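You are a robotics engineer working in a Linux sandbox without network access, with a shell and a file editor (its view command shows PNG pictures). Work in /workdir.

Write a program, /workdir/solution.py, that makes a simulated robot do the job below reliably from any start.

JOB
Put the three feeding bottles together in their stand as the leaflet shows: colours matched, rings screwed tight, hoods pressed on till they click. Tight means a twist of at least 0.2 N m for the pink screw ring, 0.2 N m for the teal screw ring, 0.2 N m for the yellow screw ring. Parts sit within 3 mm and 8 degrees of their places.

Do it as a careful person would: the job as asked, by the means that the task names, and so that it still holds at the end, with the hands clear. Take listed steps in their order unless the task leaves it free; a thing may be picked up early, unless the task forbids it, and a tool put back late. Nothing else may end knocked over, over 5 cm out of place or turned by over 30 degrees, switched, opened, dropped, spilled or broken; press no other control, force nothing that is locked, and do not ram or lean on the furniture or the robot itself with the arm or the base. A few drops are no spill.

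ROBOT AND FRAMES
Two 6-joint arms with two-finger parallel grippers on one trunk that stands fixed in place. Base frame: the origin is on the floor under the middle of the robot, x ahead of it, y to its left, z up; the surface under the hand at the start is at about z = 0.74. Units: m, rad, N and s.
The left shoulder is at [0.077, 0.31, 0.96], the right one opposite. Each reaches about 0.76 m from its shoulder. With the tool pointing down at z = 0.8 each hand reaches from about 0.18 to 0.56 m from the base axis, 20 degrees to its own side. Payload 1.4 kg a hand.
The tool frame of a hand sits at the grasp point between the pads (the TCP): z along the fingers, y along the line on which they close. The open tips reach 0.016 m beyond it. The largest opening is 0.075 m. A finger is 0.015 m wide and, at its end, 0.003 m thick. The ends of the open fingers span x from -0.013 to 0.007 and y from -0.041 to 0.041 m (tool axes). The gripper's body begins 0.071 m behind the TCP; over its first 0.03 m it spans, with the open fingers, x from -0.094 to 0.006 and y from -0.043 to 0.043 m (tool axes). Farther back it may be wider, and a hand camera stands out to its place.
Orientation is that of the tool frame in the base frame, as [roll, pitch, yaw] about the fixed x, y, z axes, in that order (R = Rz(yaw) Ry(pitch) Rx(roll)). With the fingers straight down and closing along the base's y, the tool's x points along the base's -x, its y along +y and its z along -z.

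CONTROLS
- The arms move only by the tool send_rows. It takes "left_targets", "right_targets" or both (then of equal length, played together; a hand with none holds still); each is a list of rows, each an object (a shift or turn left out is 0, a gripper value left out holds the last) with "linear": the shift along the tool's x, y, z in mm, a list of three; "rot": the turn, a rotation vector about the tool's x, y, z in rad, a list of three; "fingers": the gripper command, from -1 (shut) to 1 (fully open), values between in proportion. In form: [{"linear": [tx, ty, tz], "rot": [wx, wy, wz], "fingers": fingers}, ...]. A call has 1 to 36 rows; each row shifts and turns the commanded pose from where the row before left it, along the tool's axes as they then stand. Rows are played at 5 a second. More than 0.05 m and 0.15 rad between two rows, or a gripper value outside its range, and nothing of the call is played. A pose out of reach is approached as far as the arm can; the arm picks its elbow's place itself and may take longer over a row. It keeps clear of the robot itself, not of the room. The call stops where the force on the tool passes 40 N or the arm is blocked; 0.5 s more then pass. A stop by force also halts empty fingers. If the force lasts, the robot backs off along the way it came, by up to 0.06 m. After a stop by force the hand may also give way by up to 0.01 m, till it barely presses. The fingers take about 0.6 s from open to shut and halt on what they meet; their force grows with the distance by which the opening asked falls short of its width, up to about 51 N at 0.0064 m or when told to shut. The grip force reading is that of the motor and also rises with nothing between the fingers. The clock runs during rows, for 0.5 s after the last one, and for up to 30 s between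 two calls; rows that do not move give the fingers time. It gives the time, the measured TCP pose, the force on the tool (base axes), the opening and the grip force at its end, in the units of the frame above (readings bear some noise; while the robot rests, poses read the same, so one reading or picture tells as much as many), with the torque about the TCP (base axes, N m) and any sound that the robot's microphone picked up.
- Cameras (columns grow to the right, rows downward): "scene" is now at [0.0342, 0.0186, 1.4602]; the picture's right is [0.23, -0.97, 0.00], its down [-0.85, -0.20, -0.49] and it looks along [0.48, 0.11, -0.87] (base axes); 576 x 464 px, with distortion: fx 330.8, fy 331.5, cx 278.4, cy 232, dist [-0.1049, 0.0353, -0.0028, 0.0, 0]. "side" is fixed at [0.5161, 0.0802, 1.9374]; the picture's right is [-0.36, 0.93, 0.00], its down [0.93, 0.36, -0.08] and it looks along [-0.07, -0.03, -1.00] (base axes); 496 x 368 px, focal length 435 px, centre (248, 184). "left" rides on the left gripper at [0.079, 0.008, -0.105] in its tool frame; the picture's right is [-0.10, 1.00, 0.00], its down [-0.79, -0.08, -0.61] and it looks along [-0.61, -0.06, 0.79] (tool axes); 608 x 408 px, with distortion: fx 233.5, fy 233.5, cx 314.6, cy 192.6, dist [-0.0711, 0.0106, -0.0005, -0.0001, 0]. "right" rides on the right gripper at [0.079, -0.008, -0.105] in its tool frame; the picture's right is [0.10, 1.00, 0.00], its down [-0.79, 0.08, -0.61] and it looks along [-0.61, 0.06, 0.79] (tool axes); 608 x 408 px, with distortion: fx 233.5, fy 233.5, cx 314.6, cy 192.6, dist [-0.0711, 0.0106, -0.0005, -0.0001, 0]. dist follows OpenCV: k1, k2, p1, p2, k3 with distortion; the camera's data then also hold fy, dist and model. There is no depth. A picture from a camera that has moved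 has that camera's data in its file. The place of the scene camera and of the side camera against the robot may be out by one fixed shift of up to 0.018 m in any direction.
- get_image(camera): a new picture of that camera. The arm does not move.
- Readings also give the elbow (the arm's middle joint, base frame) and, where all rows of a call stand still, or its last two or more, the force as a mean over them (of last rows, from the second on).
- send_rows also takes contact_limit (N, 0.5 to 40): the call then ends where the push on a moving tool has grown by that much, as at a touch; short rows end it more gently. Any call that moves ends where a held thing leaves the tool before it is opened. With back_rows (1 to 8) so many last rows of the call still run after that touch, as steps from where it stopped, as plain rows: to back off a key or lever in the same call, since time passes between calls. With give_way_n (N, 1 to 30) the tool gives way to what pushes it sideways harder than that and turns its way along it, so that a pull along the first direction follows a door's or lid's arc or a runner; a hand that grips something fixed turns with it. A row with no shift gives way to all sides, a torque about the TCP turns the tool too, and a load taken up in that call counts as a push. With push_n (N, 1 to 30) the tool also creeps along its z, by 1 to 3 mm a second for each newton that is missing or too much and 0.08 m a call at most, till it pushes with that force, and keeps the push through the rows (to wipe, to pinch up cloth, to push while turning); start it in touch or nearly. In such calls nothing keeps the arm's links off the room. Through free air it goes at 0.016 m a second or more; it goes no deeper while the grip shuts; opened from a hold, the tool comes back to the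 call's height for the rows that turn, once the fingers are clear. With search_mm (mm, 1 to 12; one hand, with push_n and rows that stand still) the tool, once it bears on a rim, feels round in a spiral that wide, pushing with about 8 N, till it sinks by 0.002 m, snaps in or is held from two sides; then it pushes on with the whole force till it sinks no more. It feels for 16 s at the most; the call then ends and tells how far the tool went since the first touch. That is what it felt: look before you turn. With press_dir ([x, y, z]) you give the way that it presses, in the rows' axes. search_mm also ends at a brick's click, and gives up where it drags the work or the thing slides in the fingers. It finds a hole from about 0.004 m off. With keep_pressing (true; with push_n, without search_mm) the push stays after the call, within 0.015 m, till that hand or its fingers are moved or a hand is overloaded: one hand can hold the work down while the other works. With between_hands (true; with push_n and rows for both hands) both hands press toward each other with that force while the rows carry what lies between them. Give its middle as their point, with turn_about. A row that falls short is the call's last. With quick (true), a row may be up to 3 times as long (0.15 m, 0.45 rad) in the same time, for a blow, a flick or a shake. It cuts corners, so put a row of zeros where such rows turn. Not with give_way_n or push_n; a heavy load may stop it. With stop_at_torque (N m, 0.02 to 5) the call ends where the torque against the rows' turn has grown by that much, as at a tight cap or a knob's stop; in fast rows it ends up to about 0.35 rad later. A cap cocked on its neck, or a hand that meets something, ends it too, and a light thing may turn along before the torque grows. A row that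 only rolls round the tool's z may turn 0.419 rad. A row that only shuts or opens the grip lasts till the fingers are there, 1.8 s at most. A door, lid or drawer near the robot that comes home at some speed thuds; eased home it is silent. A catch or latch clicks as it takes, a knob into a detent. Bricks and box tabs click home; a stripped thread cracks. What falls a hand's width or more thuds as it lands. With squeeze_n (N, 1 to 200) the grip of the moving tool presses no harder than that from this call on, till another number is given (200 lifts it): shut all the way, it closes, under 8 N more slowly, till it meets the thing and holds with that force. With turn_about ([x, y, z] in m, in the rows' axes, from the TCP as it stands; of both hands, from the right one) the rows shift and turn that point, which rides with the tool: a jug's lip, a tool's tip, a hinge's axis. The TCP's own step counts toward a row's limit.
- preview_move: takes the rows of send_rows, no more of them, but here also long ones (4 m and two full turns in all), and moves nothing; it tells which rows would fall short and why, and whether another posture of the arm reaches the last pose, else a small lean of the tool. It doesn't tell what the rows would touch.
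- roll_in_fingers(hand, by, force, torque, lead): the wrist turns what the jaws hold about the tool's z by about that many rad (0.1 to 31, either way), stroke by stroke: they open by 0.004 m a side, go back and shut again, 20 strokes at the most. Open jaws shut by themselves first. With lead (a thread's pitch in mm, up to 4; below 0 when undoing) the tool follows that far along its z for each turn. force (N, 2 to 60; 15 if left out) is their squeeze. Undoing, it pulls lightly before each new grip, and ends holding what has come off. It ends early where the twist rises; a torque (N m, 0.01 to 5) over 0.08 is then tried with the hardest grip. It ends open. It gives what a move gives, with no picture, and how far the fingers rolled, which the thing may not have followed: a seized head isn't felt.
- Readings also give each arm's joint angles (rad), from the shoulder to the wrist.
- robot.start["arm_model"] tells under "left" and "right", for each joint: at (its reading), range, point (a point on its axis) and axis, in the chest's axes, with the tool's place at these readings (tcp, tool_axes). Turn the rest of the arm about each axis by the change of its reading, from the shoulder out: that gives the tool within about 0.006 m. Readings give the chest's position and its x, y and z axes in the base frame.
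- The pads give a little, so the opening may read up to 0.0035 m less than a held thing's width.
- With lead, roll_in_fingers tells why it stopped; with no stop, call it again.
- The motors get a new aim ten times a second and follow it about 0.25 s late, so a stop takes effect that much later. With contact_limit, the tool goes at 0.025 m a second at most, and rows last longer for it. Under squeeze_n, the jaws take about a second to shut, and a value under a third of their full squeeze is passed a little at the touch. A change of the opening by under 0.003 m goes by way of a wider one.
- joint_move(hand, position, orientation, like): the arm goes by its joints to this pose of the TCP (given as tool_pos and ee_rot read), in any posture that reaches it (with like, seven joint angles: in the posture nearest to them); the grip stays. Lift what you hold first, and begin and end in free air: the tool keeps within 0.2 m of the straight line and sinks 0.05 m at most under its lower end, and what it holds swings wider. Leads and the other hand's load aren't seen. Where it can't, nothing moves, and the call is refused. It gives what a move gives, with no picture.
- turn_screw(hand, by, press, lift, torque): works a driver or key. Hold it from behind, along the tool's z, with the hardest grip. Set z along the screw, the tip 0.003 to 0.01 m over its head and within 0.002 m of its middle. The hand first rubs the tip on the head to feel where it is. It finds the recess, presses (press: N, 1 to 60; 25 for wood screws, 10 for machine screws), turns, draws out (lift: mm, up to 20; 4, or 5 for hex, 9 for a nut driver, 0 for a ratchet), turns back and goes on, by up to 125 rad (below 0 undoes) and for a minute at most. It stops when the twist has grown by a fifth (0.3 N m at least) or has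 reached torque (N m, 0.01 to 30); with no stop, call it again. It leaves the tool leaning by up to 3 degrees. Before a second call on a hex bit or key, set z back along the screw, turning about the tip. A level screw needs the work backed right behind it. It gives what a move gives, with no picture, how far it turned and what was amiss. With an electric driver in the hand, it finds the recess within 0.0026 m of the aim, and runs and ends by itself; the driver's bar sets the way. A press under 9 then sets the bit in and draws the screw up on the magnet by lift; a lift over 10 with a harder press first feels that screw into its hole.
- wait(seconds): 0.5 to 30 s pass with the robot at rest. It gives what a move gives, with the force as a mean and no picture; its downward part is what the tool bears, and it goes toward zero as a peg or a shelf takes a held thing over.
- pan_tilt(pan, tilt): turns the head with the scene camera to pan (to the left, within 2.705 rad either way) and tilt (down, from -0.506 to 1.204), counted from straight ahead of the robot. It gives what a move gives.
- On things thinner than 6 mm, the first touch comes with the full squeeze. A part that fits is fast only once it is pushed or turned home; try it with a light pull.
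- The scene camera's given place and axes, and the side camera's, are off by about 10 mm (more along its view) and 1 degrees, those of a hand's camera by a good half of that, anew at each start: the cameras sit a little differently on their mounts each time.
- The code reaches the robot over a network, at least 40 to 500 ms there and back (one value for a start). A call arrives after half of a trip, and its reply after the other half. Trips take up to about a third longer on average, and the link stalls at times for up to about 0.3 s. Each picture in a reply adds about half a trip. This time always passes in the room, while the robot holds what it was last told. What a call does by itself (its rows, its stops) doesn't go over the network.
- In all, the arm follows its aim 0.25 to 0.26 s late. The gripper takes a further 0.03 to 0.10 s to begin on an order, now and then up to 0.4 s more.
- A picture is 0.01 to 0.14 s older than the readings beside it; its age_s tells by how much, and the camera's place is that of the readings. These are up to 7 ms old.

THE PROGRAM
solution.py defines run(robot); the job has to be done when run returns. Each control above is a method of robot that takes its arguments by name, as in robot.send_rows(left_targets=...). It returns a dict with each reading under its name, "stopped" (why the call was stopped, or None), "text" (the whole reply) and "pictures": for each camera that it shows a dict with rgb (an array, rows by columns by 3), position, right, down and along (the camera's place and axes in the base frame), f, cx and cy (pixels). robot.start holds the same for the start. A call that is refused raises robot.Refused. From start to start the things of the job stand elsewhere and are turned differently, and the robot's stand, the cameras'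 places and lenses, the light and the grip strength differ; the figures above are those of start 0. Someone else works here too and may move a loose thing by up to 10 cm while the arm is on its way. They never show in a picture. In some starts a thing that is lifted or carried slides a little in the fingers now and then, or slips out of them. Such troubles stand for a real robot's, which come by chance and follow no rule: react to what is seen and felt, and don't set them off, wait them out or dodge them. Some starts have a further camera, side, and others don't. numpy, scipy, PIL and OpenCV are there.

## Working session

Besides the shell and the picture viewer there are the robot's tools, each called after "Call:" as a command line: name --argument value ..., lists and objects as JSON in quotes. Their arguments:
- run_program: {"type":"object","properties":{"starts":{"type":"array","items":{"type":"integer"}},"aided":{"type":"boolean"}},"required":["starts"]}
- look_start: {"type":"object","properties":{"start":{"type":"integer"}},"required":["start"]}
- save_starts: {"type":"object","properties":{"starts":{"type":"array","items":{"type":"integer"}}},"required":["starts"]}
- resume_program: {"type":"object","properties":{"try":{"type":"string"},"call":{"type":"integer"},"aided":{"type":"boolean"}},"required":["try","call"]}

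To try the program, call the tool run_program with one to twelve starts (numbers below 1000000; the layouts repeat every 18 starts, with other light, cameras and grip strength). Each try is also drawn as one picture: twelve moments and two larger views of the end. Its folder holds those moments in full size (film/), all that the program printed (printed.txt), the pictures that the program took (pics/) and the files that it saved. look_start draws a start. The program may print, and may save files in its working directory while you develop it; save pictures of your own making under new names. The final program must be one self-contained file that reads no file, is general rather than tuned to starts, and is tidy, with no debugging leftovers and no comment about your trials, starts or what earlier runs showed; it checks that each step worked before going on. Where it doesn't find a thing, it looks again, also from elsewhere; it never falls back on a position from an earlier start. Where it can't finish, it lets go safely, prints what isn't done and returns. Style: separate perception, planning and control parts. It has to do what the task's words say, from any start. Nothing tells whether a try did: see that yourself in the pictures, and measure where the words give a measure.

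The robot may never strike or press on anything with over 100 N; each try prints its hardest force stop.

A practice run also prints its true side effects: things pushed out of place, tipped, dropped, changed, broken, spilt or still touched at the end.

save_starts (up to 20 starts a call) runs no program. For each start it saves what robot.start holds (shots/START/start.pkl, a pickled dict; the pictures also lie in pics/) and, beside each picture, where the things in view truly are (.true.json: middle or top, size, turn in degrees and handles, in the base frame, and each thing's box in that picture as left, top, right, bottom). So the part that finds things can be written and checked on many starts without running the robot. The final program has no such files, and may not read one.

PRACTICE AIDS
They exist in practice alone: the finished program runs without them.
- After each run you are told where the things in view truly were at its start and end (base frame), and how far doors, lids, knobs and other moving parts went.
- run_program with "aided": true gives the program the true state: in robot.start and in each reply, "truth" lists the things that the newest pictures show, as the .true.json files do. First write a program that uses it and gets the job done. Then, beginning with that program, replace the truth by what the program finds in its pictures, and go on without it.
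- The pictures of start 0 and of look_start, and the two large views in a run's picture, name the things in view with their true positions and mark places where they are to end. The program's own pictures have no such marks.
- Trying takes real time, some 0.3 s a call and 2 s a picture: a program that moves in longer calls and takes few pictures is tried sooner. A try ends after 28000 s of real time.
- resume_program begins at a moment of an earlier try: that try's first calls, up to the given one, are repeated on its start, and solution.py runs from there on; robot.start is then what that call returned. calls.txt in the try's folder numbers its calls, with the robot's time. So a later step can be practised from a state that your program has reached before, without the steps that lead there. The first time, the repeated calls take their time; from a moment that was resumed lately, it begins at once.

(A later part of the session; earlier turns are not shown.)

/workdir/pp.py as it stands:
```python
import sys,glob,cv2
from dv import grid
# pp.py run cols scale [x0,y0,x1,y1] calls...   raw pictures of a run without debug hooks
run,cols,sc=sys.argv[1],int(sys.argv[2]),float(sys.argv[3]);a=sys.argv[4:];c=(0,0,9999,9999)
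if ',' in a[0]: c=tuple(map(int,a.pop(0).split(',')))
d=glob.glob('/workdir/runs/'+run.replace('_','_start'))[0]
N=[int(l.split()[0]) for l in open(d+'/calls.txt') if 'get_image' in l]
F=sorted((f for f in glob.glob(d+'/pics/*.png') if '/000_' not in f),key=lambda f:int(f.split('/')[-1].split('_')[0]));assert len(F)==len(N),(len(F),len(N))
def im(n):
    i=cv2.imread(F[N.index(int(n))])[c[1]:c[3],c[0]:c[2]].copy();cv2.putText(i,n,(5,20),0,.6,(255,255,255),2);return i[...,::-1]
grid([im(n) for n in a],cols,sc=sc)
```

View /workdir/v/b.png

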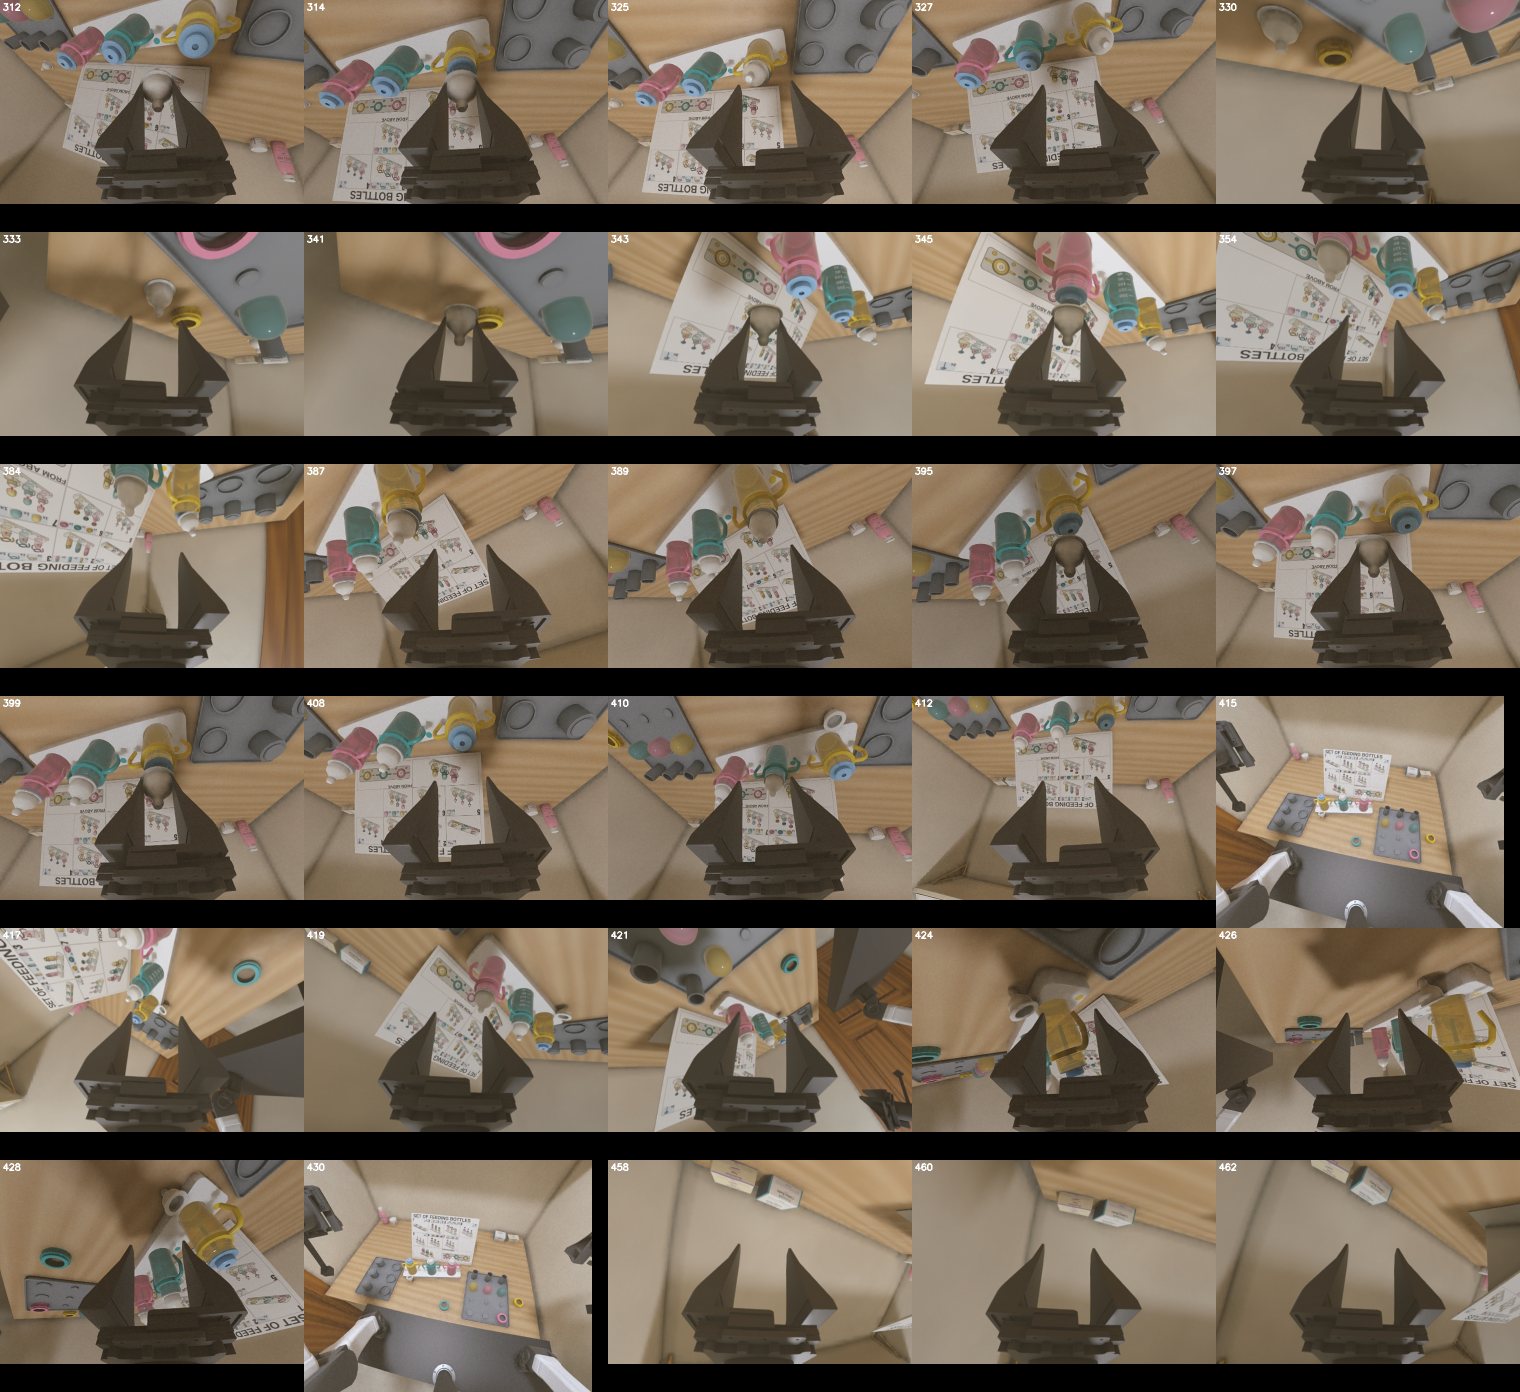

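View /workdir/v/a.png

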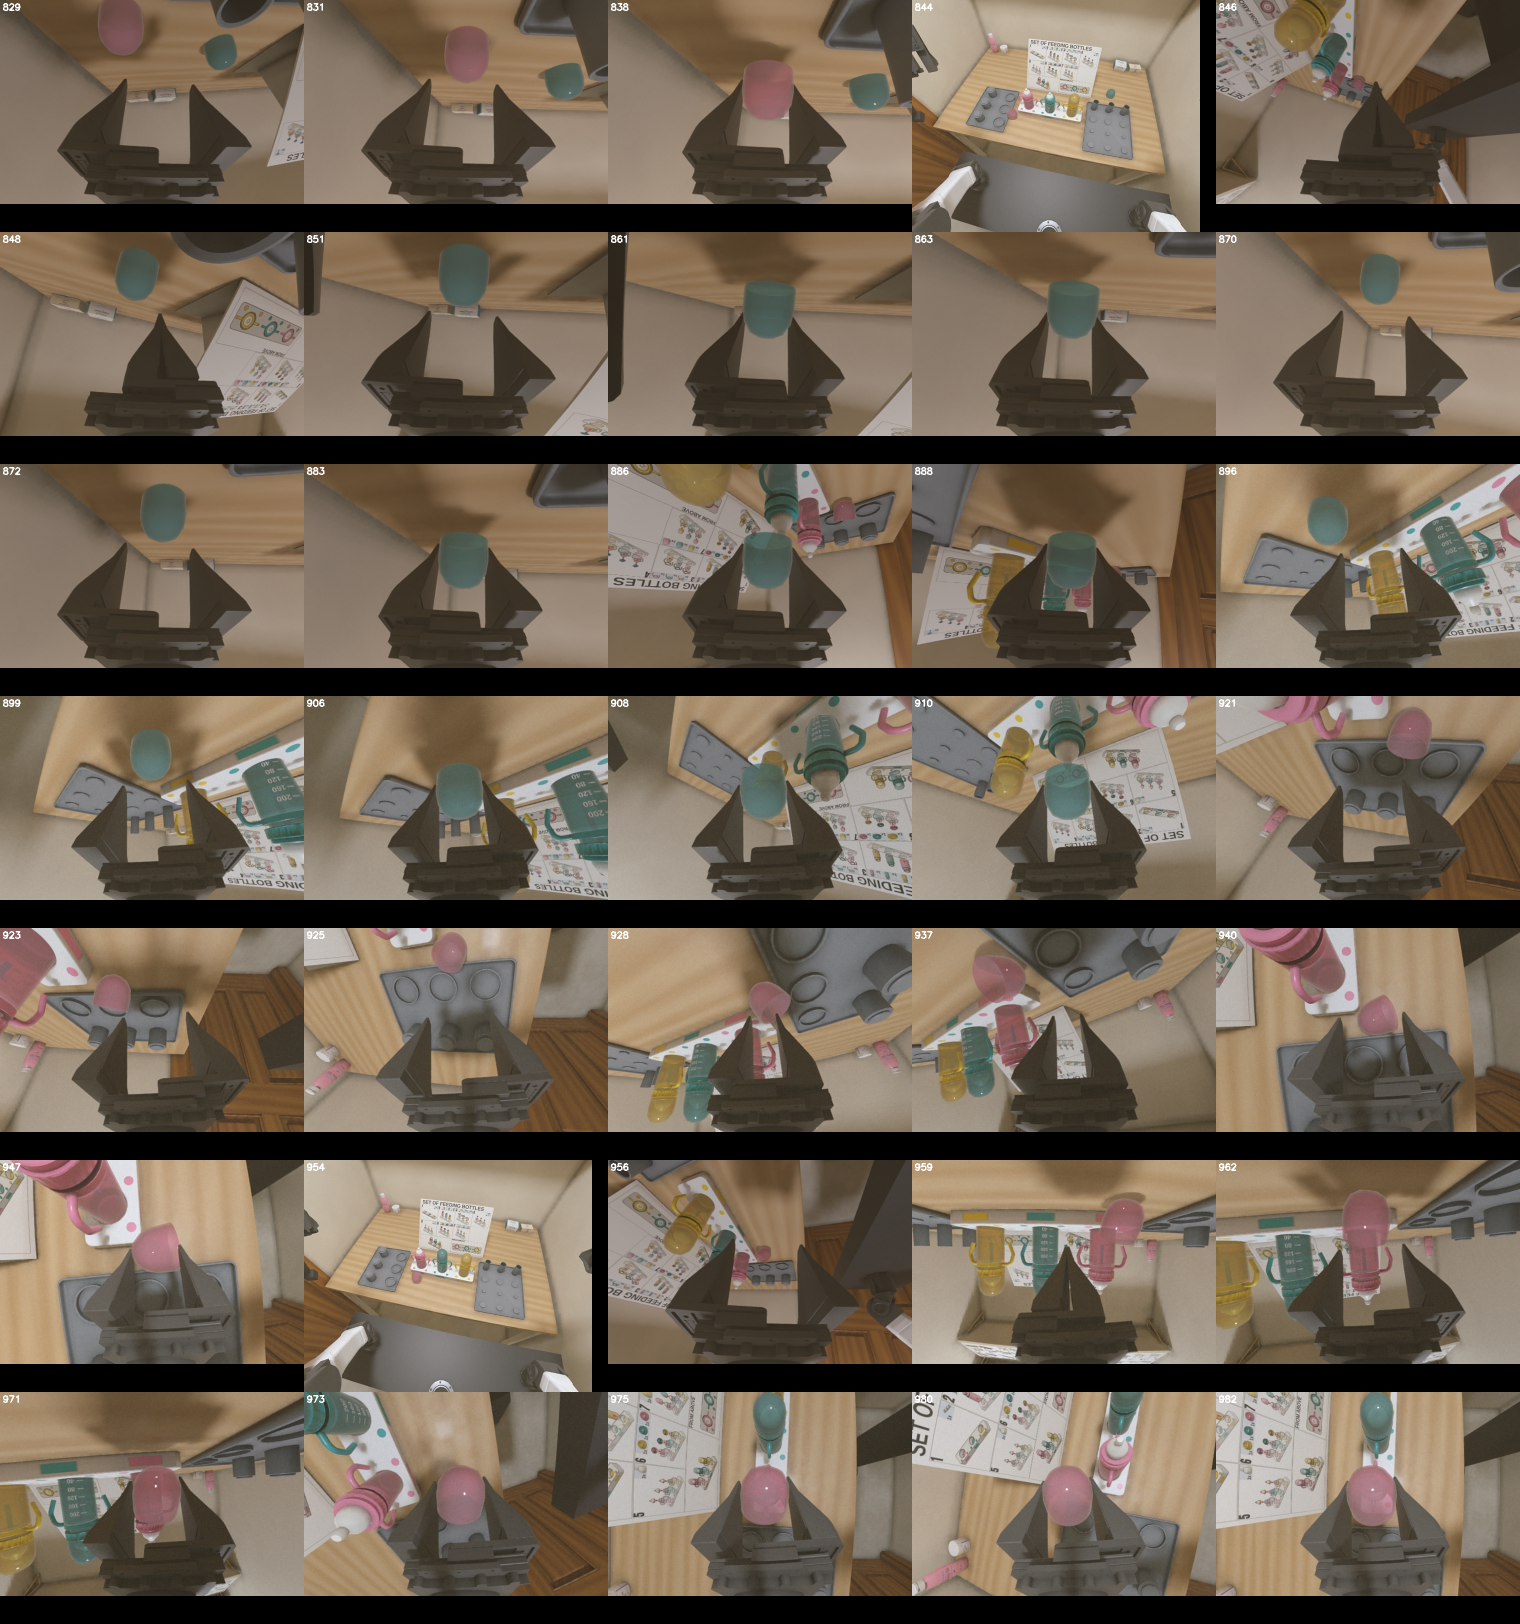

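```bash
cd /workdir; grep -n "^SHAPES" src/a_base.py; sed -n '/^SHAPES/,$p' src/a_base.py | head -95; sed -n 53,82p src/b_see.py; cat t54.py | head -50
```

```text
239:SHAPES = {
SHAPES = {
    "bottle": Shape([solid([(26.4, 0.5), (27.6, 2.5), (27.4, 95.5), (24.6, 99.5), (21, 103)]),
                     solid([(21.3, 103), (21.3, 123.4)])], 62),
    "collar": Shape(hoop([(22.2, 48.1), (28.1, 48.1), (28.1, 54.8), (22.2, 54.8)])
                    + rod(HANDLE, 4) + rod([(-x, z) for x, z in HANDLE], 4), 28),
    "straw": Shape([solid([(3.4, z), (3.4, z + 20)]) for z in (0.7, 20, 40)]
                   + [solid([(7.2, 60), (15.8, 65), (18, 70)]), solid([(20.7, 70), (20.7, 72)]),
                      solid([(14, 72), (12.5, 81.7)])], 41),
    "teat": Shape([solid([(21.3, 0.4), (21.3, 2.5)]), solid([(17.3, 2.5), (17.8, 12), (14.8, 19), (7, 26)]),
                   solid([(6.5, 26), (5.9, 34.5), (4.6, 38.4), (3.5, 39.5)])], 20),
    "ring": Shape(hoop([(23, 0.3), (28.3, 0.3), (28.3, 13.5), (24.7, 19.8), (17.6, 19.8), (17.6, 17.6)]), 10),
    "hood": Shape([solid([(27.1, 0), (27.2, 10), (26.1, 28.6)]),
                   solid([(26.1, 28.6), (20.8, 42.4), (12.8, 49.8), (0, 52)])], 26),
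    "stand": Shape([slab(370.3, 85, [27.7], 12), slab(370, 85, (0, 27), 12, sharp=False)]
                   + [solid([(23, 17)], at, colour=colour, sharp=False) for colour, at in WELLS.items()]
                   + [solid([(7.2, 28)], (at[0] + side, -28.9), colour=colour)
                      for colour, at in WELLS.items() for side in (-36, 36)]),
    "tube tray": Shape(tray(319, 265, [(x, y, r, h) for y in (-88, 0, 88) for x, r, h in
                                       ((120, 17.3, 67), (41, 19, 9.5), (-38, 9, 9.5), (-117.5, 16, 9.5))])),
    "post tray": Shape(tray(299, 234, [(x, y, r, h) for x in (-92, 0, 92) for y, r, h in
                                       ((46.6, 25.5, 54), (46.6, 20, 64), (-70.4, 31, 12))])),
    "leaflet": Shape([Piece(carry(LEAFLET_LEAN, block((0, 1), (-220, 220), (z, z + 10)).points))
                      for z in range(0, 300, 10)]),
}

# cross-sections of a finger: z, x of its back, x of its front, thickness
FINGER = [(16, -4.1, 5.9, 2.5), (12, -9.3, 5.9, 3.6), (-7.3, -23.2, 6.1, 6.5), (-24, -32.8, 6.3, 12.5),
          (-38, -43.1, 6.4, 18.6), (-46, -62, 6.5, 22), (-54, -94, 6.5, 23), (-62, -94, 6.5, 23)]
CAMERA_AT = np.array([79.0, 0, -105])
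WIDEST = 0.075


def finger_pieces(gap, sections):
    def section(side, z, back, front, thickness):
        return [(x, side * (gap / 2 + y), z) for x in (back, front) for y in (0, thickness)]
    return [Piece(np.array(section(side, *a) + section(side, *b)))
            for side in (-1, 1) for a, b in zip(sections, sections[1:])]


@lru_cache(None)
def gripper_shape(gap):
    """What a hand's camera sees of its gripper at an opening in millimetres."""
    body = finger_pieces(gap, FINGER[4:]) + [block((-20, 6), (-46, 46), (-68, -52)),
                                             block((-94, 6), (-46, 46), (-84, -68)),
                                             block((-74, -14), (-30, 30), (-135, -84))]
    return Shape(finger_pieces(gap + 0.5, FINGER[:5]) + [piece._replace(sharp=False) for piece in body])


# how a thing may rest on a level surface: tilt about its x axis, spread of that tilt (degrees) and of its height (mm)
UPRIGHT, PROPPED, PERCHED, ACROSS = (0, 0.4, 0.4), (20, 10, 3), (0, 12, 6), (72, 10, 4)
RESTS = {
    "bottle": [UPRIGHT, (90, 3, 3)],
    "collar": [(0, 4, 4), (60, 9, 4), (180, 5, 3)],
    "straw": [(78, 5, 3), (180, 3, 2)],
    "teat": [UPRIGHT, PROPPED, (114, 8, 3)],
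    "ring": [UPRIGHT, PROPPED, (180, 6, 2)],
    "hood": [UPRIGHT, PROPPED, (95, 8, 3), (170, 10, 3)],
}
# height of each part's centre over the centre of its bottle, once in place
SEATS = {"collar": 17.3 * MM, "straw": 33 * MM, "teat": 84 * MM, "ring": 59 * MM, "hood": 90 * MM}
BOTTLE_IN_WELL = 68 * MM
RING_ON_THREAD = 65 * MM
HOOD_ON_RING = 95 * MM
THREAD_PITCH = 4 * MM
THREAD_TURN = 535 * DEG
TIGHT = 0.35

# heights over a part's resting place: clear of all, about to touch, as far as the fingers take it, and still good;
# and how far aside it is tried again if it catches
Entry = namedtuple("Entry", "clear touch aim good aside")
ENTRIES = {kind: Entry(*np.array(lengths) * MM) for kind, lengths in {
    "bottle": (40, 29, -3, 11, 3.2), "collar": (45, 27, 2, 14, 0), "straw": (84, 30, 14, 24, 5),
    "teat": (28, 15, 1, 7, 2.5), "ring": (60, 17, 0, 5, 2.2), "hood": (48, 9, -1, 3, 2.5)}.items()}


def usual_rests(kind):
    return RESTS.get(kind, [UPRIGHT])[:2 if kind == "collar" else 1]



    def _classify(self, red, green, blue):
        """Colours are judged against the wood of the table, which takes out cast and exposure."""
        a, b = red - green, green - blue
        spots = np.stack(np.meshgrid(np.arange(0.3, 0.9, 0.015), np.arange(-0.4, 0.7, 0.015), [TABLE]), -1)
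        pixels = self.project(spots.reshape(-1, 3))
        found = np.stack([pick_pixels(channel, pixels) for channel in (a, b, green)], 1)
        wood = (pick_pixels(self.valid, pixels) & (abs(found[:, 0] - 0.19) < 0.13) & (found[:, 2] > 4.5)
                & (abs(found[:, 0] + found[:, 1] - 0.52) < 0.22))
        if self.camera.picture is not None:
            wood &= abs(found[:, 1] - self.camera.wood[1]) < 0.07
        if wood.sum() > 150:
            self.camera.wood = np.median(found[wood], 0).tolist()
        wood_a, wood_b, wood_light = self.camera.wood
        a, b, light = a - wood_a + 0.165, b - wood_b + 0.28, green - wood_light
        off_wood = b - 1.7 * a
        tone = a + b + 0.45 * light
        plain = ramp(abs(off_wood), 0.2, 0.1)
        cool = ramp(0.35 * a - b - 0.24 * light, -0.045, 0.0)
        return {
            "pink": unblurred(-off_wood, 0.1, 0.25),
            "teal": unblurred(off_wood, 0.1, 0.22) * ramp(a, 0.03, -0.05) * (1 - cool),
            "yellow": unblurred(off_wood - 0.3 * np.maximum(a - 0.2, 0), 0.04, 0.14) * ramp(a, -0.01, 0.04),
            "blue": ramp(a + 0.3 * b + 0.13 * light, 0.0, -0.08) * ramp(off_wood, 0.02, 0.08) * cool,
            "white": plain * ramp(tone, 0.0, 0.08) * ramp(tone, 0.33, 0.23) * ramp(light, -0.65, -0.35),
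            "grey": plain * ramp(tone, 0.16, 0.02),
            "dark": (ramp(green - float(np.median(green[:260:8, ::8])), -0.17, -0.43)
                     * ramp(cv2.dilate(cv2.blur(green, (5, 5)), np.ones((31, 31), np.uint8)) - green, 0.1, 0.25)),
            "wood": plain * ramp(tone, 0.31, 0.38) * ramp(a + b, 0.75, 0.65) * ramp(light, -0.6, -0.45),
        }

# best pick per site at a logged moment
import sys
from tk import *
for a in sys.argv[1:]:
    run,n,kind,x,y=a.split(',');W,pic,T=load(run,int(n));W.track(pic)
    p=min((p for p in W.parts if p.kind==kind),key=lambda p:norm(p.position[:2]*1000-(float(x),float(y))));p.tried_grasps=p.tried_grasps[:-1]
    R=Route(Planner(W),p,W.seat(kind,'teal'));B={}
    for h,G,C in R.picks([(0,0)]+R.SKEWS):
        for i in np.flatnonzero(np.isfinite(C)):
            k=(h[0],SITES[kind].index(R.holds.sites[i]))
            if C[i]<B.get(k,(1e9,))[0]: B[k]=(C[i],p.pose@G[i],h,R.gaps[i])
    print(a,p.position*1000,p.pose[:3,2])
    for k,(c,t,h,g) in sorted(B.items(),key=lambda b:b[1][0])[:6]:
        q=W.tools[h].solve(t);print('  ',k,'%.1f'%c,'tilt %d incl %d'%(180-tilt_of(t)/DEG,np.arcsin(t[2,1])/DEG),(q/DEG).round(),'room %.1f'%(1000*R.planner.clearance(R.terrain,h,q[None],g,4)[0]),'post %.1f'%posture_cost(q-W.tools[h].offset))
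```

```bash
cd /workdir; python3 pp.py 052_137 4 1.5 200,0,450,260 312 314 325 327 389 395 399 408
```

```text
(no output)
```

View /workdir/v/a.png

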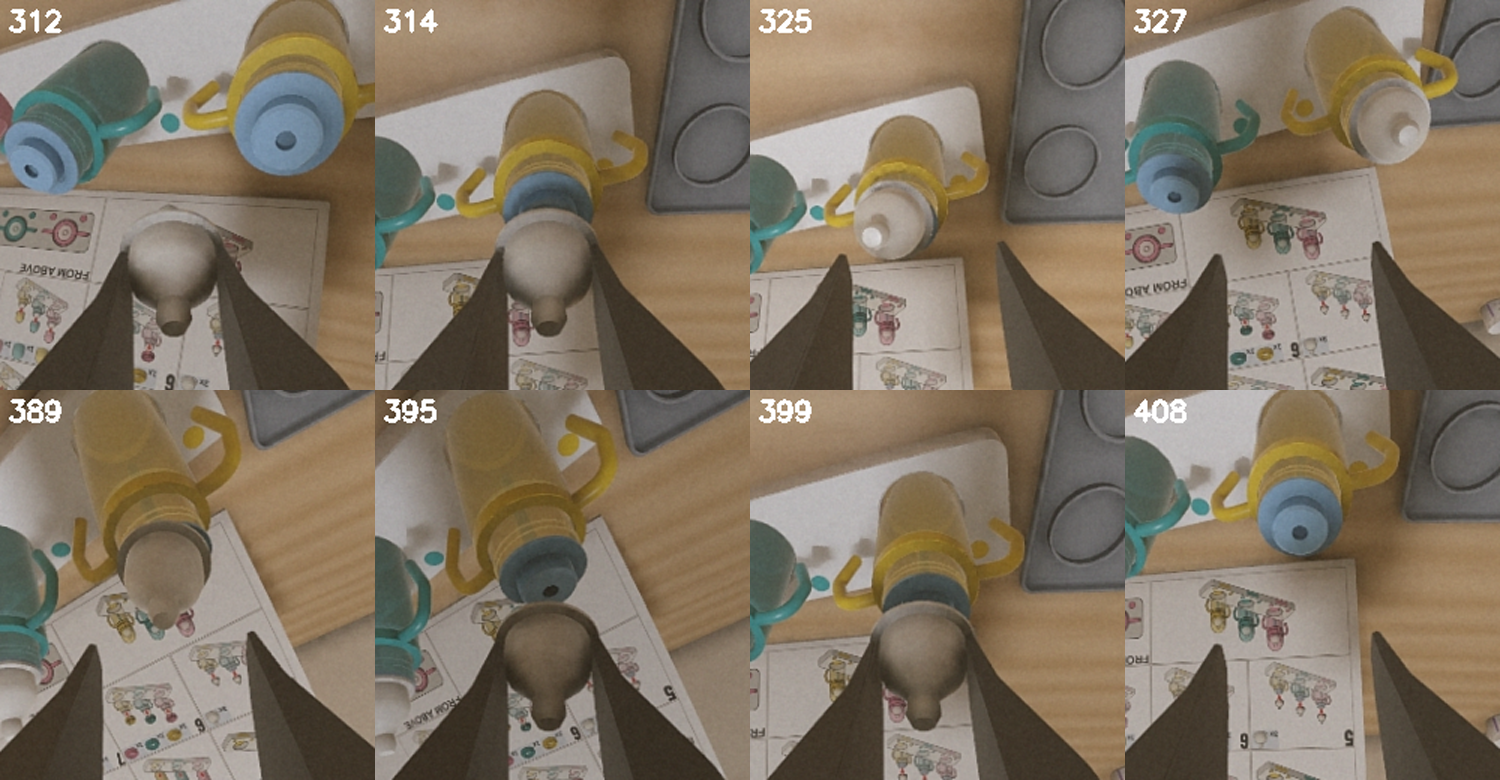

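```bash
cd /workdir; cat tk.py; cat build.py; cat src/z_debug.py; wc -l dbg*.py hooks*.py 2>/dev/null; nproc; grep -n "teat" runs/049_start114/log.txt | grep -v " look " | head -30 | cut -c1-220
```

```text
import os;os.environ['OPENBLAS_NUM_THREADS']='1'
import pickle,glob,cv2,numpy as np,sol as S
from sol import *
from dv import grid,showfit,overlay,classes
np.set_printoptions(precision=1,suppress=True,linewidth=200)
class U(pickle.Unpickler):
    def persistent_load(s,i):
        if i[0]=='pic':
            p=Picture.__new__(Picture);p.focal,p.centre,p.size=i[1:4];p.valid=np.unpackbits(i[4])[:p.size.prod()].reshape(p.size[::-1]).astype(bool);return p
        return None if i[0]=='robot' else getattr(S,i[1]) if i[0]=='class' else SHAPES[i[1]] if i[0]=='shape' else []
def rdir(run): return glob.glob('/workdir/runs/'+run.replace('_','_start'))[0]
def calls(run,d='tk'): return sorted(int(f[:-4]) for f in os.listdir(rdir(run)+'/'+d))
def load(run,n):
    W,h,d,T=U(open(f'{rdir(run)}/tk/{n}.pkl','rb')).load();d['rgb']=cv2.imdecode(d['rgb'],1);return W,W.develop(h,d),T
def job(run,n): return U(open(f'{rdir(run)}/st/{n}.pkl','rb')).load()
def true(p,T):
    L=[t for t in T if t['name'].split()[-1]==p.kind and (t['name'].split()[0] not in COLOURS or t['name'].split()[0]==p.colour)]
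    if not L: return None
    t=min(L,key=lambda t:norm(p.position-t['centre']));return shift(t['centre'])@spin(Z,t['yaw']*DEG)@spin(X,t['tilt']*DEG)
import glob,sys
src=''.join(open(f).read() for f in sorted(glob.glob('/workdir/src/[a-y]_*.py')))
open('/workdir/sol.py','w').write(src)
if __name__=="__main__" and len(sys.argv)>1:
    open('/workdir/solution.py','w').write(src+(open('/workdir/src/z_debug.py').read() if sys.argv[1]=='dev' else ''))


import sys; sys.path.insert(0,'/workdir')
exec(open('/workdir/dbg.py').read())
 153 dbg.py
 153 total
2
187:271 t578 c130 TASK white teat [498.1 -64.8 760.2] y0 t0 true [502 -59 760] y-107 t0 -> pink MB 320
190:276 t593 c132  pick left white teat [498.4 -65.7 760.1] y0 t0 true [502 -59 760] y-107 t0 site 0 cost -0.7 tilt 29 incl 0 [-36.  67. -36.  38. -21.  42.]
194:283 t606 c132   glide [ 0.1 -0.3 -3.5] F [-1.8  1.5 -0.3] white teat [498.2 -66.  786.6] y0 t1 true [501 -61 787] y-100 t1 gap 0.0403
199:289 t616 c134   settle 1 [-0.6  0.1  0.2] F [1.2 0.  0.8] white teat [385.1 256.  907. ] y75 t0 true [386 260 907] y-25 t0
200:290 t617 c134   glide [ 1.4 -0.1 -0.7] F [ 0.9 -0.2  1.4] white teat [387.  255.8 892.1] y75 t0 true [388 260 892] y-25 t1 gap 0.0403
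201:292 t621 c134  put done white teat [385.5 255.9 891.8] y75 t0 true [388 260 892] y-25 t0
203:294 t623 c135  seat True 0.97  white teat [386.1 256.  892.1] y75 t0 true [388 260 892] y-25 t0
204:294 t623 c135 PRINT The teat of the pink bottle: done
205:294 t623 c136 TASK white teat [ 392.8 -262.8  764.1] y0 t0 true [ 399 -258  764] y-124 t0 -> yellow MB 320
208:300 t636 c137  pick right white teat [ 392.8 -262.9  764.1] y0 t0 true [ 399 -258  764] y-124 t0 site 0 cost -0.5 tilt 6 incl 0 [ 3. 32. 26. 29. -5. 56.]
212:307 t650 c137   glide [-0.2 -0.1 -0. ] F [-0.4  0.  -1. ] white teat [ 392.8 -262.9  794.1] y0 t0 true [ 399 -258  794] y-124 t0 gap 0.0333
217:316 t665 c139   settle 4 [-0.7 -1.2  0.3] F [0.6 2.1 0.4] white teat [386.5   4.4 907.1] y97 t0 true [390   9 907] y-26 t0
218:317 t667 c139   glide [-0.7 -0.5 -1.7] F [2.  0.2 5.2] white teat [386.5   5.1 891.2] y98 t0 true [391   9 892] y-28 t0 gap 0.033
219:319 t671 c139  put done white teat [387.2   5.5 891.8] y97 t0 true [391  10 892] y-28 t0
221:321 t672 c140  seat True 0.78  white teat [387.    5.  891.7] y97 t0 true [391  10 892] y-28 t0
222:321 t672 c140 PRINT The teat of the yellow bottle: done
223:321 t672 c140 TASK white teat [ 323.8 -471.4  759.6] y0 t0 true [ 332 -466  760] y94 t0 -> teal MB 320
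227:327 t685 c142  pick right white teat [ 324.3 -472.6  759.6] y0 t0 true [ 332 -466  760] y94 t0 site 0 cost 0.3 tilt 41 incl 0 [-21.  21.  58. -16. -33.  46.]
231:333 t698 c142   glide [ 2.8 -1.3  2.5] F [ 0.5 -0.4 -0.4] white teat [ 326.2 -474.1  792.1] y0 t0 true [ 334 -468  793] y94 t0 gap 0.033
236:340 t710 c144   settle 2 [-0.  -0.2  1.1] F [ 0.6 -0.8  0. ] white teat [386.8 130.1 908. ] y127 t0 true [388 133 909] y-141 t1
237:341 t712 c144   glide [ 0.5 -0.4  1.3] F [-0.1 -0.7 -0.1] white teat [387.2 129.8 894.3] y127 t0 true [388 132 894] y-141 t1 gap 0.033
238:343 t715 c144  put done white teat [386.8 130.3 892. ] y127 t0 true [388 133 892] y-141 t0
240:345 t717 c145  seat True 0.94  white teat [387.  130.3 891.8] y127 t0 true [388 133 892] y-141 t0
241:345 t717 c145 PRINT The teat of the teal bottle: done
255:367 t757 c150   MOVED teat [388 132 894] t1 [390 136 892] t1 put_on lower glide
261:372 t764 c150   MOVED teat [390 136 892] t1 [395 142 893] t3 put_on lower glide
265:373 t766 c150   MOVED teat [395 142 893] t3 [390 136 892] t0 put_on lower glide
271:377 t773 c151   MOVED teat [390 136 892] t0 [395 146 893] t4 put_on lower glide
276:378 t774 c151   MOVED teat [395 146 893] t4 [390 136 892] t0 put_on lower glide
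280:380 t778 c151   MOVED teat [390 136 892] t0 [394 141 893] t2 put_on lower glide
```

```bash
cd /workdir; cat dbg.py | cut -c1-260; sed -n 194,201p runs/049_start114/log.txt | cut -c1-250
```

```text
import sys,resource,time,pickle,os,glob,traceback,json,types
np.set_printoptions(suppress=True,linewidth=220,precision=1)
CFG=json.load(open('/workdir/cfg.json'))
_L=open('log.txt','w');_S=dict(n=0,truth={},job=None,pic=0);os.makedirs('ov',exist_ok=True);os.makedirs('st',exist_ok=True);os.makedirs('tk',exist_ok=True)
def log(*a):
    j=_S['job'];_L.write('%d t%.0f c%.0f '%(_S['n'],j.link.readings['clock'] if j else 0,time.process_time())+' '.join(str(x) for x in a)+'\n');_L.flush()
def print(*a): log('PRINT',*a,*[f.name for f in traceback.extract_tb(sys.exc_info()[2]) if f.name not in('_','<lambda>','work','assemble')])
def tname(t):
    k=t['name'].split()[-1];c=t['name'].split()[0];return k,(c if c in COLOURS else None)
def tru(p):
    T=[t for t in _S['truth'] if tname(t)[0]==p.kind and tname(t)[1] in(None,p.colour)]
    if not T: return '-'
    t=min(T,key=lambda t:norm(p.position-t['centre']));return 'true %s y%d t%d'%((np.array(t['centre'])*1000).round().astype(int),t['yaw'],t['tilt'])
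def desc(p): return '%s %s y%d t%d %s'%(p,p.position*1000,yaw_of(p.pose)/DEG,round(tilt_of(p.pose)/DEG),tru(p))
Arm.force=property(lambda s:np.array(s.link.readings[s.hand+'_force']))
def hook(cls,name):
    def deco(f):
        o=getattr(cls,name);setattr(cls,name,lambda self,*a,**k:f(o,self,*a,**k))
    return deco
@hook(Link,'call')
def _(o,s,c,**k):
    _S['n']+=1;r=o(s,c,**k)
    if r.get('truth'):
        _S['truth']=r['truth'];_moved(r['truth'])
    for d in r['pictures'].values(): _S['data']=dict(d,rgb=cv2.imencode('.png',np.asarray(d['rgb'],np.uint8))[1])
    ex={a:b for a,b in r.items() if a not in s.robot.start and 'allow' not in a and 'mean' not in a and 'so far' not in a and a!='taken' or a=='heard'}
    if ex: log('   !',ex)
    return r
_K={}
def _moved(T):
    j=_S['job'];held=[a.load for a in j.arms.values() if a.load] if j else []
    for t in T:
        L=_K.setdefault(t['name'],[]);c=np.array(t['centre']);v=lambda t:np.r_[t['centre'],t['tilt']*.0006];many=tname(t)[0] in('straw','teat')
        i=min(range(len(L)),key=lambda i:norm(v(L[i])-v(t))+9*any(u is not t and u['name']==t['name'] and norm(v(u)-v(L[i]))<.003 for u in T),default=None)
        h=any(p.kind==tname(t)[0] and norm(p.position-c)<.02 for p in held)
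        if i is None or (many and len(L)<3 and norm(c-L[i]['centre'])>.04 and not h): L.append(t);continue
        if norm(v(L[i])-v(t))>.0035:
            if not h: log('  MOVED',t['name'],*['%s t%d'%((np.array(u['centre'])*1000).round().astype(int),u['tilt']) for u in(L[i],t)],*[f.name for f in traceback.extract_stack() if f.name not in('_','<lambda>','send','follow','_moved')][-3:])
            L[i]=t
def _ov(W,pic,seen):
    im=(cv2.cvtColor(pic.lab/np.float32([.7,1,1]),cv2.COLOR_Lab2RGB)*255).astype(np.uint8);tc=inv(pic.camera.pose)
    for t in W.things:
        if not t.known: continue
        P=[p for p in sketch(pic,t.shape,t.colour,tc@t.pose) if p.colour==t.colour];m=np.zeros(im.shape[:2],np.uint8)
        for p in P: cv2.fillConvexPoly(m,(p.pixels*16).astype(np.int32),1,shift=4)
        e=(m-cv2.erode(m,cv2.getStructuringElement(cv2.MORPH_CROSS,(3,3))))>0;e[::2,::2]=0;e[1::2,1::2]=0;im[e]=(0,0,255) if t in seen else (255,0,0)
    cv2.putText(im,str(_S['n']),(5,20),0,.6,(255,255,255),2);cv2.imwrite('ov/%d.jpg'%_S['n'],im[...,::-1],[1,92])
_F={}
@hook(World,'measure')
def _(o,s,pic,t,*a):
    f=o(s,pic,t,*a);_F[t]=f;return f
@hook(World,'track')
def _(o,s,pic,*a,**k):
    h=[n for n,c in s.cameras.items() if c is pic.camera][0]
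    with open('tk/%d.pkl'%_S['n'],'wb') as f: _P(f).dump((s,h,_S['data'],_S['truth']))
    B={h:s.tools[h].position-s.stand.position for h in HANDS};_F.clear();seen=o(s,pic,*a,**k);_ov(s,pic,seen);h=[n for n,c in s.cameras.items() if c is pic.camera][0]
    log('  look',h,len(seen),'d',(s.tools[h].position-s.stand.position-B[h])*1000 if h in HANDS else '','bad',*['%s(%.1f %.2f %.1f %.0f)'%(str(t).replace(' ','_'),f.in_view,f.support,f.fill,f.surprise) for t,f in _F.items() if not f.good and (f.in_view>.6 or i
    return seen
@hook(World,'discover')
def _(o,s,*a):
    f=o(s,*a)
    if f: log('  found',*([desc(t) for t in f] if len(f)<6 else [len(f)]))
    return f
@hook(Arm,'settle')
def _(o,s,pose,point=np.zeros(3),**k):
    n=_S['n']
    try: o(s,pose,point,**k)
    finally: log('  settle',_S['n']-n,(carry(s.tool.pose,point)-carry(pose,point))[0]*1000,'F',s.force,desc(s.load) if s.load else '')
@hook(Arm,'glide')
def _(o,s,*P,**k):
    o(s,*P,**k)
    if not k.get('learn',True) and s.load: log('  glide',(s.tool.position-P[-1][:3,3])*1000,'F',s.force,desc(s.load),'gap',s.gap)
@hook(Arm,'grip')
def _(o,s,q):
    p=s.tool.position;o(s,q);log('  grip',s.gap,(s.tool.position-p)*1000)
@hook(Arm,'push')
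def _(o,s,P,F,x,**k):
    r=o(s,P,F,x,**k);log('  push',np.array(F[-1]),(s.tool.position-P[-1][:3,3])*1000,'F',s.force,'T',s.link.readings[s.hand+'_wrist_torque'],s.gap);return r
@hook(Job,'close_on')
def _(o,s,arm,p,k):
    T=p.pose@k.grasp;log(' pick',arm.hand,desc(p),'site',SITES[p.kind].index(k.site),'cost %.1f tilt %d incl %d'%(k.cost,180-tilt_of(T)/DEG,np.arcsin(T[2,1])/DEG),(arm.tool.solve(T)/DEG).round());o(s,arm,p,k)
@hook(Job,'put_on')
def _(o,s,arm,c,g):
    p=arm.load;log(' put',g[:3,3]*1000,'tilt %d'%(180-tilt_of(g@inv(p.local))/DEG),desc(s.bottles[c]) if p.kind!='bottle' else desc(s.world.stand));o(s,arm,c,g);log(' put done',desc(p))
@hook(Job,'set_down')
def _(o,s,arm,g):
    p=arm.load;log(' relay',g[:3,3]*1000);o(s,arm,g);log(' relay done',desc(p))
@hook(Job,'grip_to_turn')
def _(o,s,*a):
    r=o(s,*a);log(' stroke',r[0].hand,'%d deg N %.0f tilt %d'%(r[2].angle/DEG,r[2].press,180-tilt_of(r[1])/DEG),r[2].side[:2] if r[2].side.any() else '',tru(a[0]),tru(s.bottles[a[0].colour]));return r
@hook(Job,'twist')
def _(o,s,p,*a):
    r=o(s,p,*a);log(' twisted %.0f'%(r[0]/DEG),r[1:],'before %.0f'%(s.turned[p.colour]/DEG),tru(p),tru(s.bottles[p.colour]),tru(s.world.stand));return r
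@hook(Job,'handle_turn')
def _(o,s,c,*a):
    r=o(s,c,*a);log(' handles %.1f'%(r/DEG),tru(s.world.part('collar',c)));return r
class _P(pickle.Pickler):
    def persistent_id(s,o):
        if o is _S['robot']: return ('robot',)
        if isinstance(o,type) and globals().get(o.__name__) is o: return ('class',o.__name__)
        if isinstance(o,Shape):
            for k,v in SHAPES.items():
                if v is o: return ('shape',k)
        if isinstance(o,Picture): return ('pic',o.focal,o.centre,o.size,np.packbits(o.valid))
        if isinstance(o,list) and o and isinstance(o[0],Sighting): return ('empty',)
class _U(pickle.Unpickler):
    def persistent_load(s,i):
        if i[0]=='pic':
            p=Picture.__new__(Picture);p.focal,p.centre,p.size=i[1:4];p.valid=np.unpackbits(i[4])[:p.size.prod()].reshape(p.size[::-1]).astype(bool);return p
        return _S['robot'] if i[0]=='robot' else globals()[i[1]] if i[0]=='class' else SHAPES[i[1]] if i[0]=='shape' else []
@hook(Job,'next_task')
def _(o,s,*a):
    r=o(s,*a);log('TASK',desc(r[0]),'->',r[1],'MB',resource.getrusage(0).ru_maxrss//1024);return r
@hook(Job,'prepare')
def _(o,s,k,c):
    with open('st/%d.pkl'%_S['n'],'wb') as f: _P(f).dump(s)
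    if k==CFG.get('until') or _S['n']>_S['n0']+CFG.get('calls',9999) or os.path.exists('/workdir/STOP'): raise SystemExit
    return o(s,k,c)
@hook(Job,'bring_forward')
def _(o,s,p):
    if not _S['n0']: o(s,p)
@hook(Job,'find')
def _(o,s,T):
    log('FIND',[str(t) for t in T if t.lost]);o(s,T)
@hook(World,'seen_askew')
def _(o,s,pic,p):
    r=o(s,pic,p);_ov(s,pic,[t for t in s.things if t is not p or r[0]]);log(' seat',r[0],'%.2f'%_F[p].support,'' if r[1] is None else 'ASKEW %s t%d'%(r[1][:3,3]*1000,tilt_of(r[1])/DEG),desc(p));return r
_M=open('moves.pkl','wb')
@hook(Arm,'send')
def _(o,s,C,*a,**k):
    b=s.tool.reading,s.command,s.leads.copy()
    try: return o(s,C,*a,**k)
    finally: pickle.dump((_S['n'],s.hand,[f.name for f in traceback.extract_stack() if f.name not in('_','<lambda>')][-5:],*b,np.array(C),s.tool.reading,s.force),_M);_M.flush()
@hook(Job,'survey')
def _(o,s):
    if _S['n0']: return
    o(s);log('SURVEY missing',[str(t) for t in s.world.things if t.lost])
@hook(Job,'__init__')
def _(o,s,robot):
    log('ENV',{k:v for k,v in os.environ.items() if 'THREAD' in k},cv2.getNumThreads());cv2.setNumThreads(1);_S.update(robot=robot,n0=0);o(s,robot);_S['job']=s;s.TRIES=CFG.get('tries',s.TRIES)
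    if robot.start['clock']>1:
        for run_,n in CFG['resume']:
            j=_U(open(glob.glob('/workdir/runs/%s/st/%d.pkl'%(run_,n))[0],'rb')).load()
            if norm(np.array(j.link.readings['left_tool_pos'])-robot.start['left_tool_pos'])<.005 and os.getcwd().split('_')[-1]==run_.split('_')[-1]:
                vars(s).update(vars(j));s.TRIES=CFG.get('tries',8);_S['n']=_S['n0']=n;s.link.readings=robot.start;s.world.follow(robot.start);break
        else: log('NO RESUME');raise SystemExit
_run=run
def run(robot):
    try: _run(robot)
    except SystemExit: pass
    except Exception: log('CRASH',traceback.format_exc())
    log('END')
if CFG.get('exp'): exec(open('/workdir/'+CFG['exp']).read())
283 t606 c132   glide [ 0.1 -0.3 -3.5] F [-1.8  1.5 -0.3] white teat [498.2 -66.  786.6] y0 t1 true [501 -61 787] y-100 t1 gap 0.0403
284 t606 c132   look left 8 d [-0.3 -0.2 -0.3] bad HELD [-5.7 -0.2  0.9] [-28.2  -0.4 -49.9]
286 t611 c133   look left 11 d [-0.2 -0.3 -0.4] bad HELD [-5.7 -0.2  0.9] [-28.   -0.3 -50. ]
286 t611 c133  put [385.5 255.9 891.8] tilt 29 pink bottle [385.5 255.9 807.8] y-21 t0 true [387 260 808] y-114 t0
288 t614 c134   look left 13 d [-0.  -0.1 -0.1] bad blue_straw(0.6 0.52 0.7 0) HELD [-5.7 -0.2  1.3] [-27.9  -0.3 -50. ]
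289 t616 c134   settle 1 [-0.6  0.1  0.2] F [1.2 0.  0.8] white teat [385.1 256.  907. ] y75 t0 true [386 260 907] y-25 t0
290 t617 c134   glide [ 1.4 -0.1 -0.7] F [ 0.9 -0.2  1.4] white teat [387.  255.8 892.1] y75 t0 true [388 260 892] y-25 t1 gap 0.0403
292 t621 c134  put done white teat [385.5 255.9 891.8] y75 t0 true [388 260 892] y-25 t0
```

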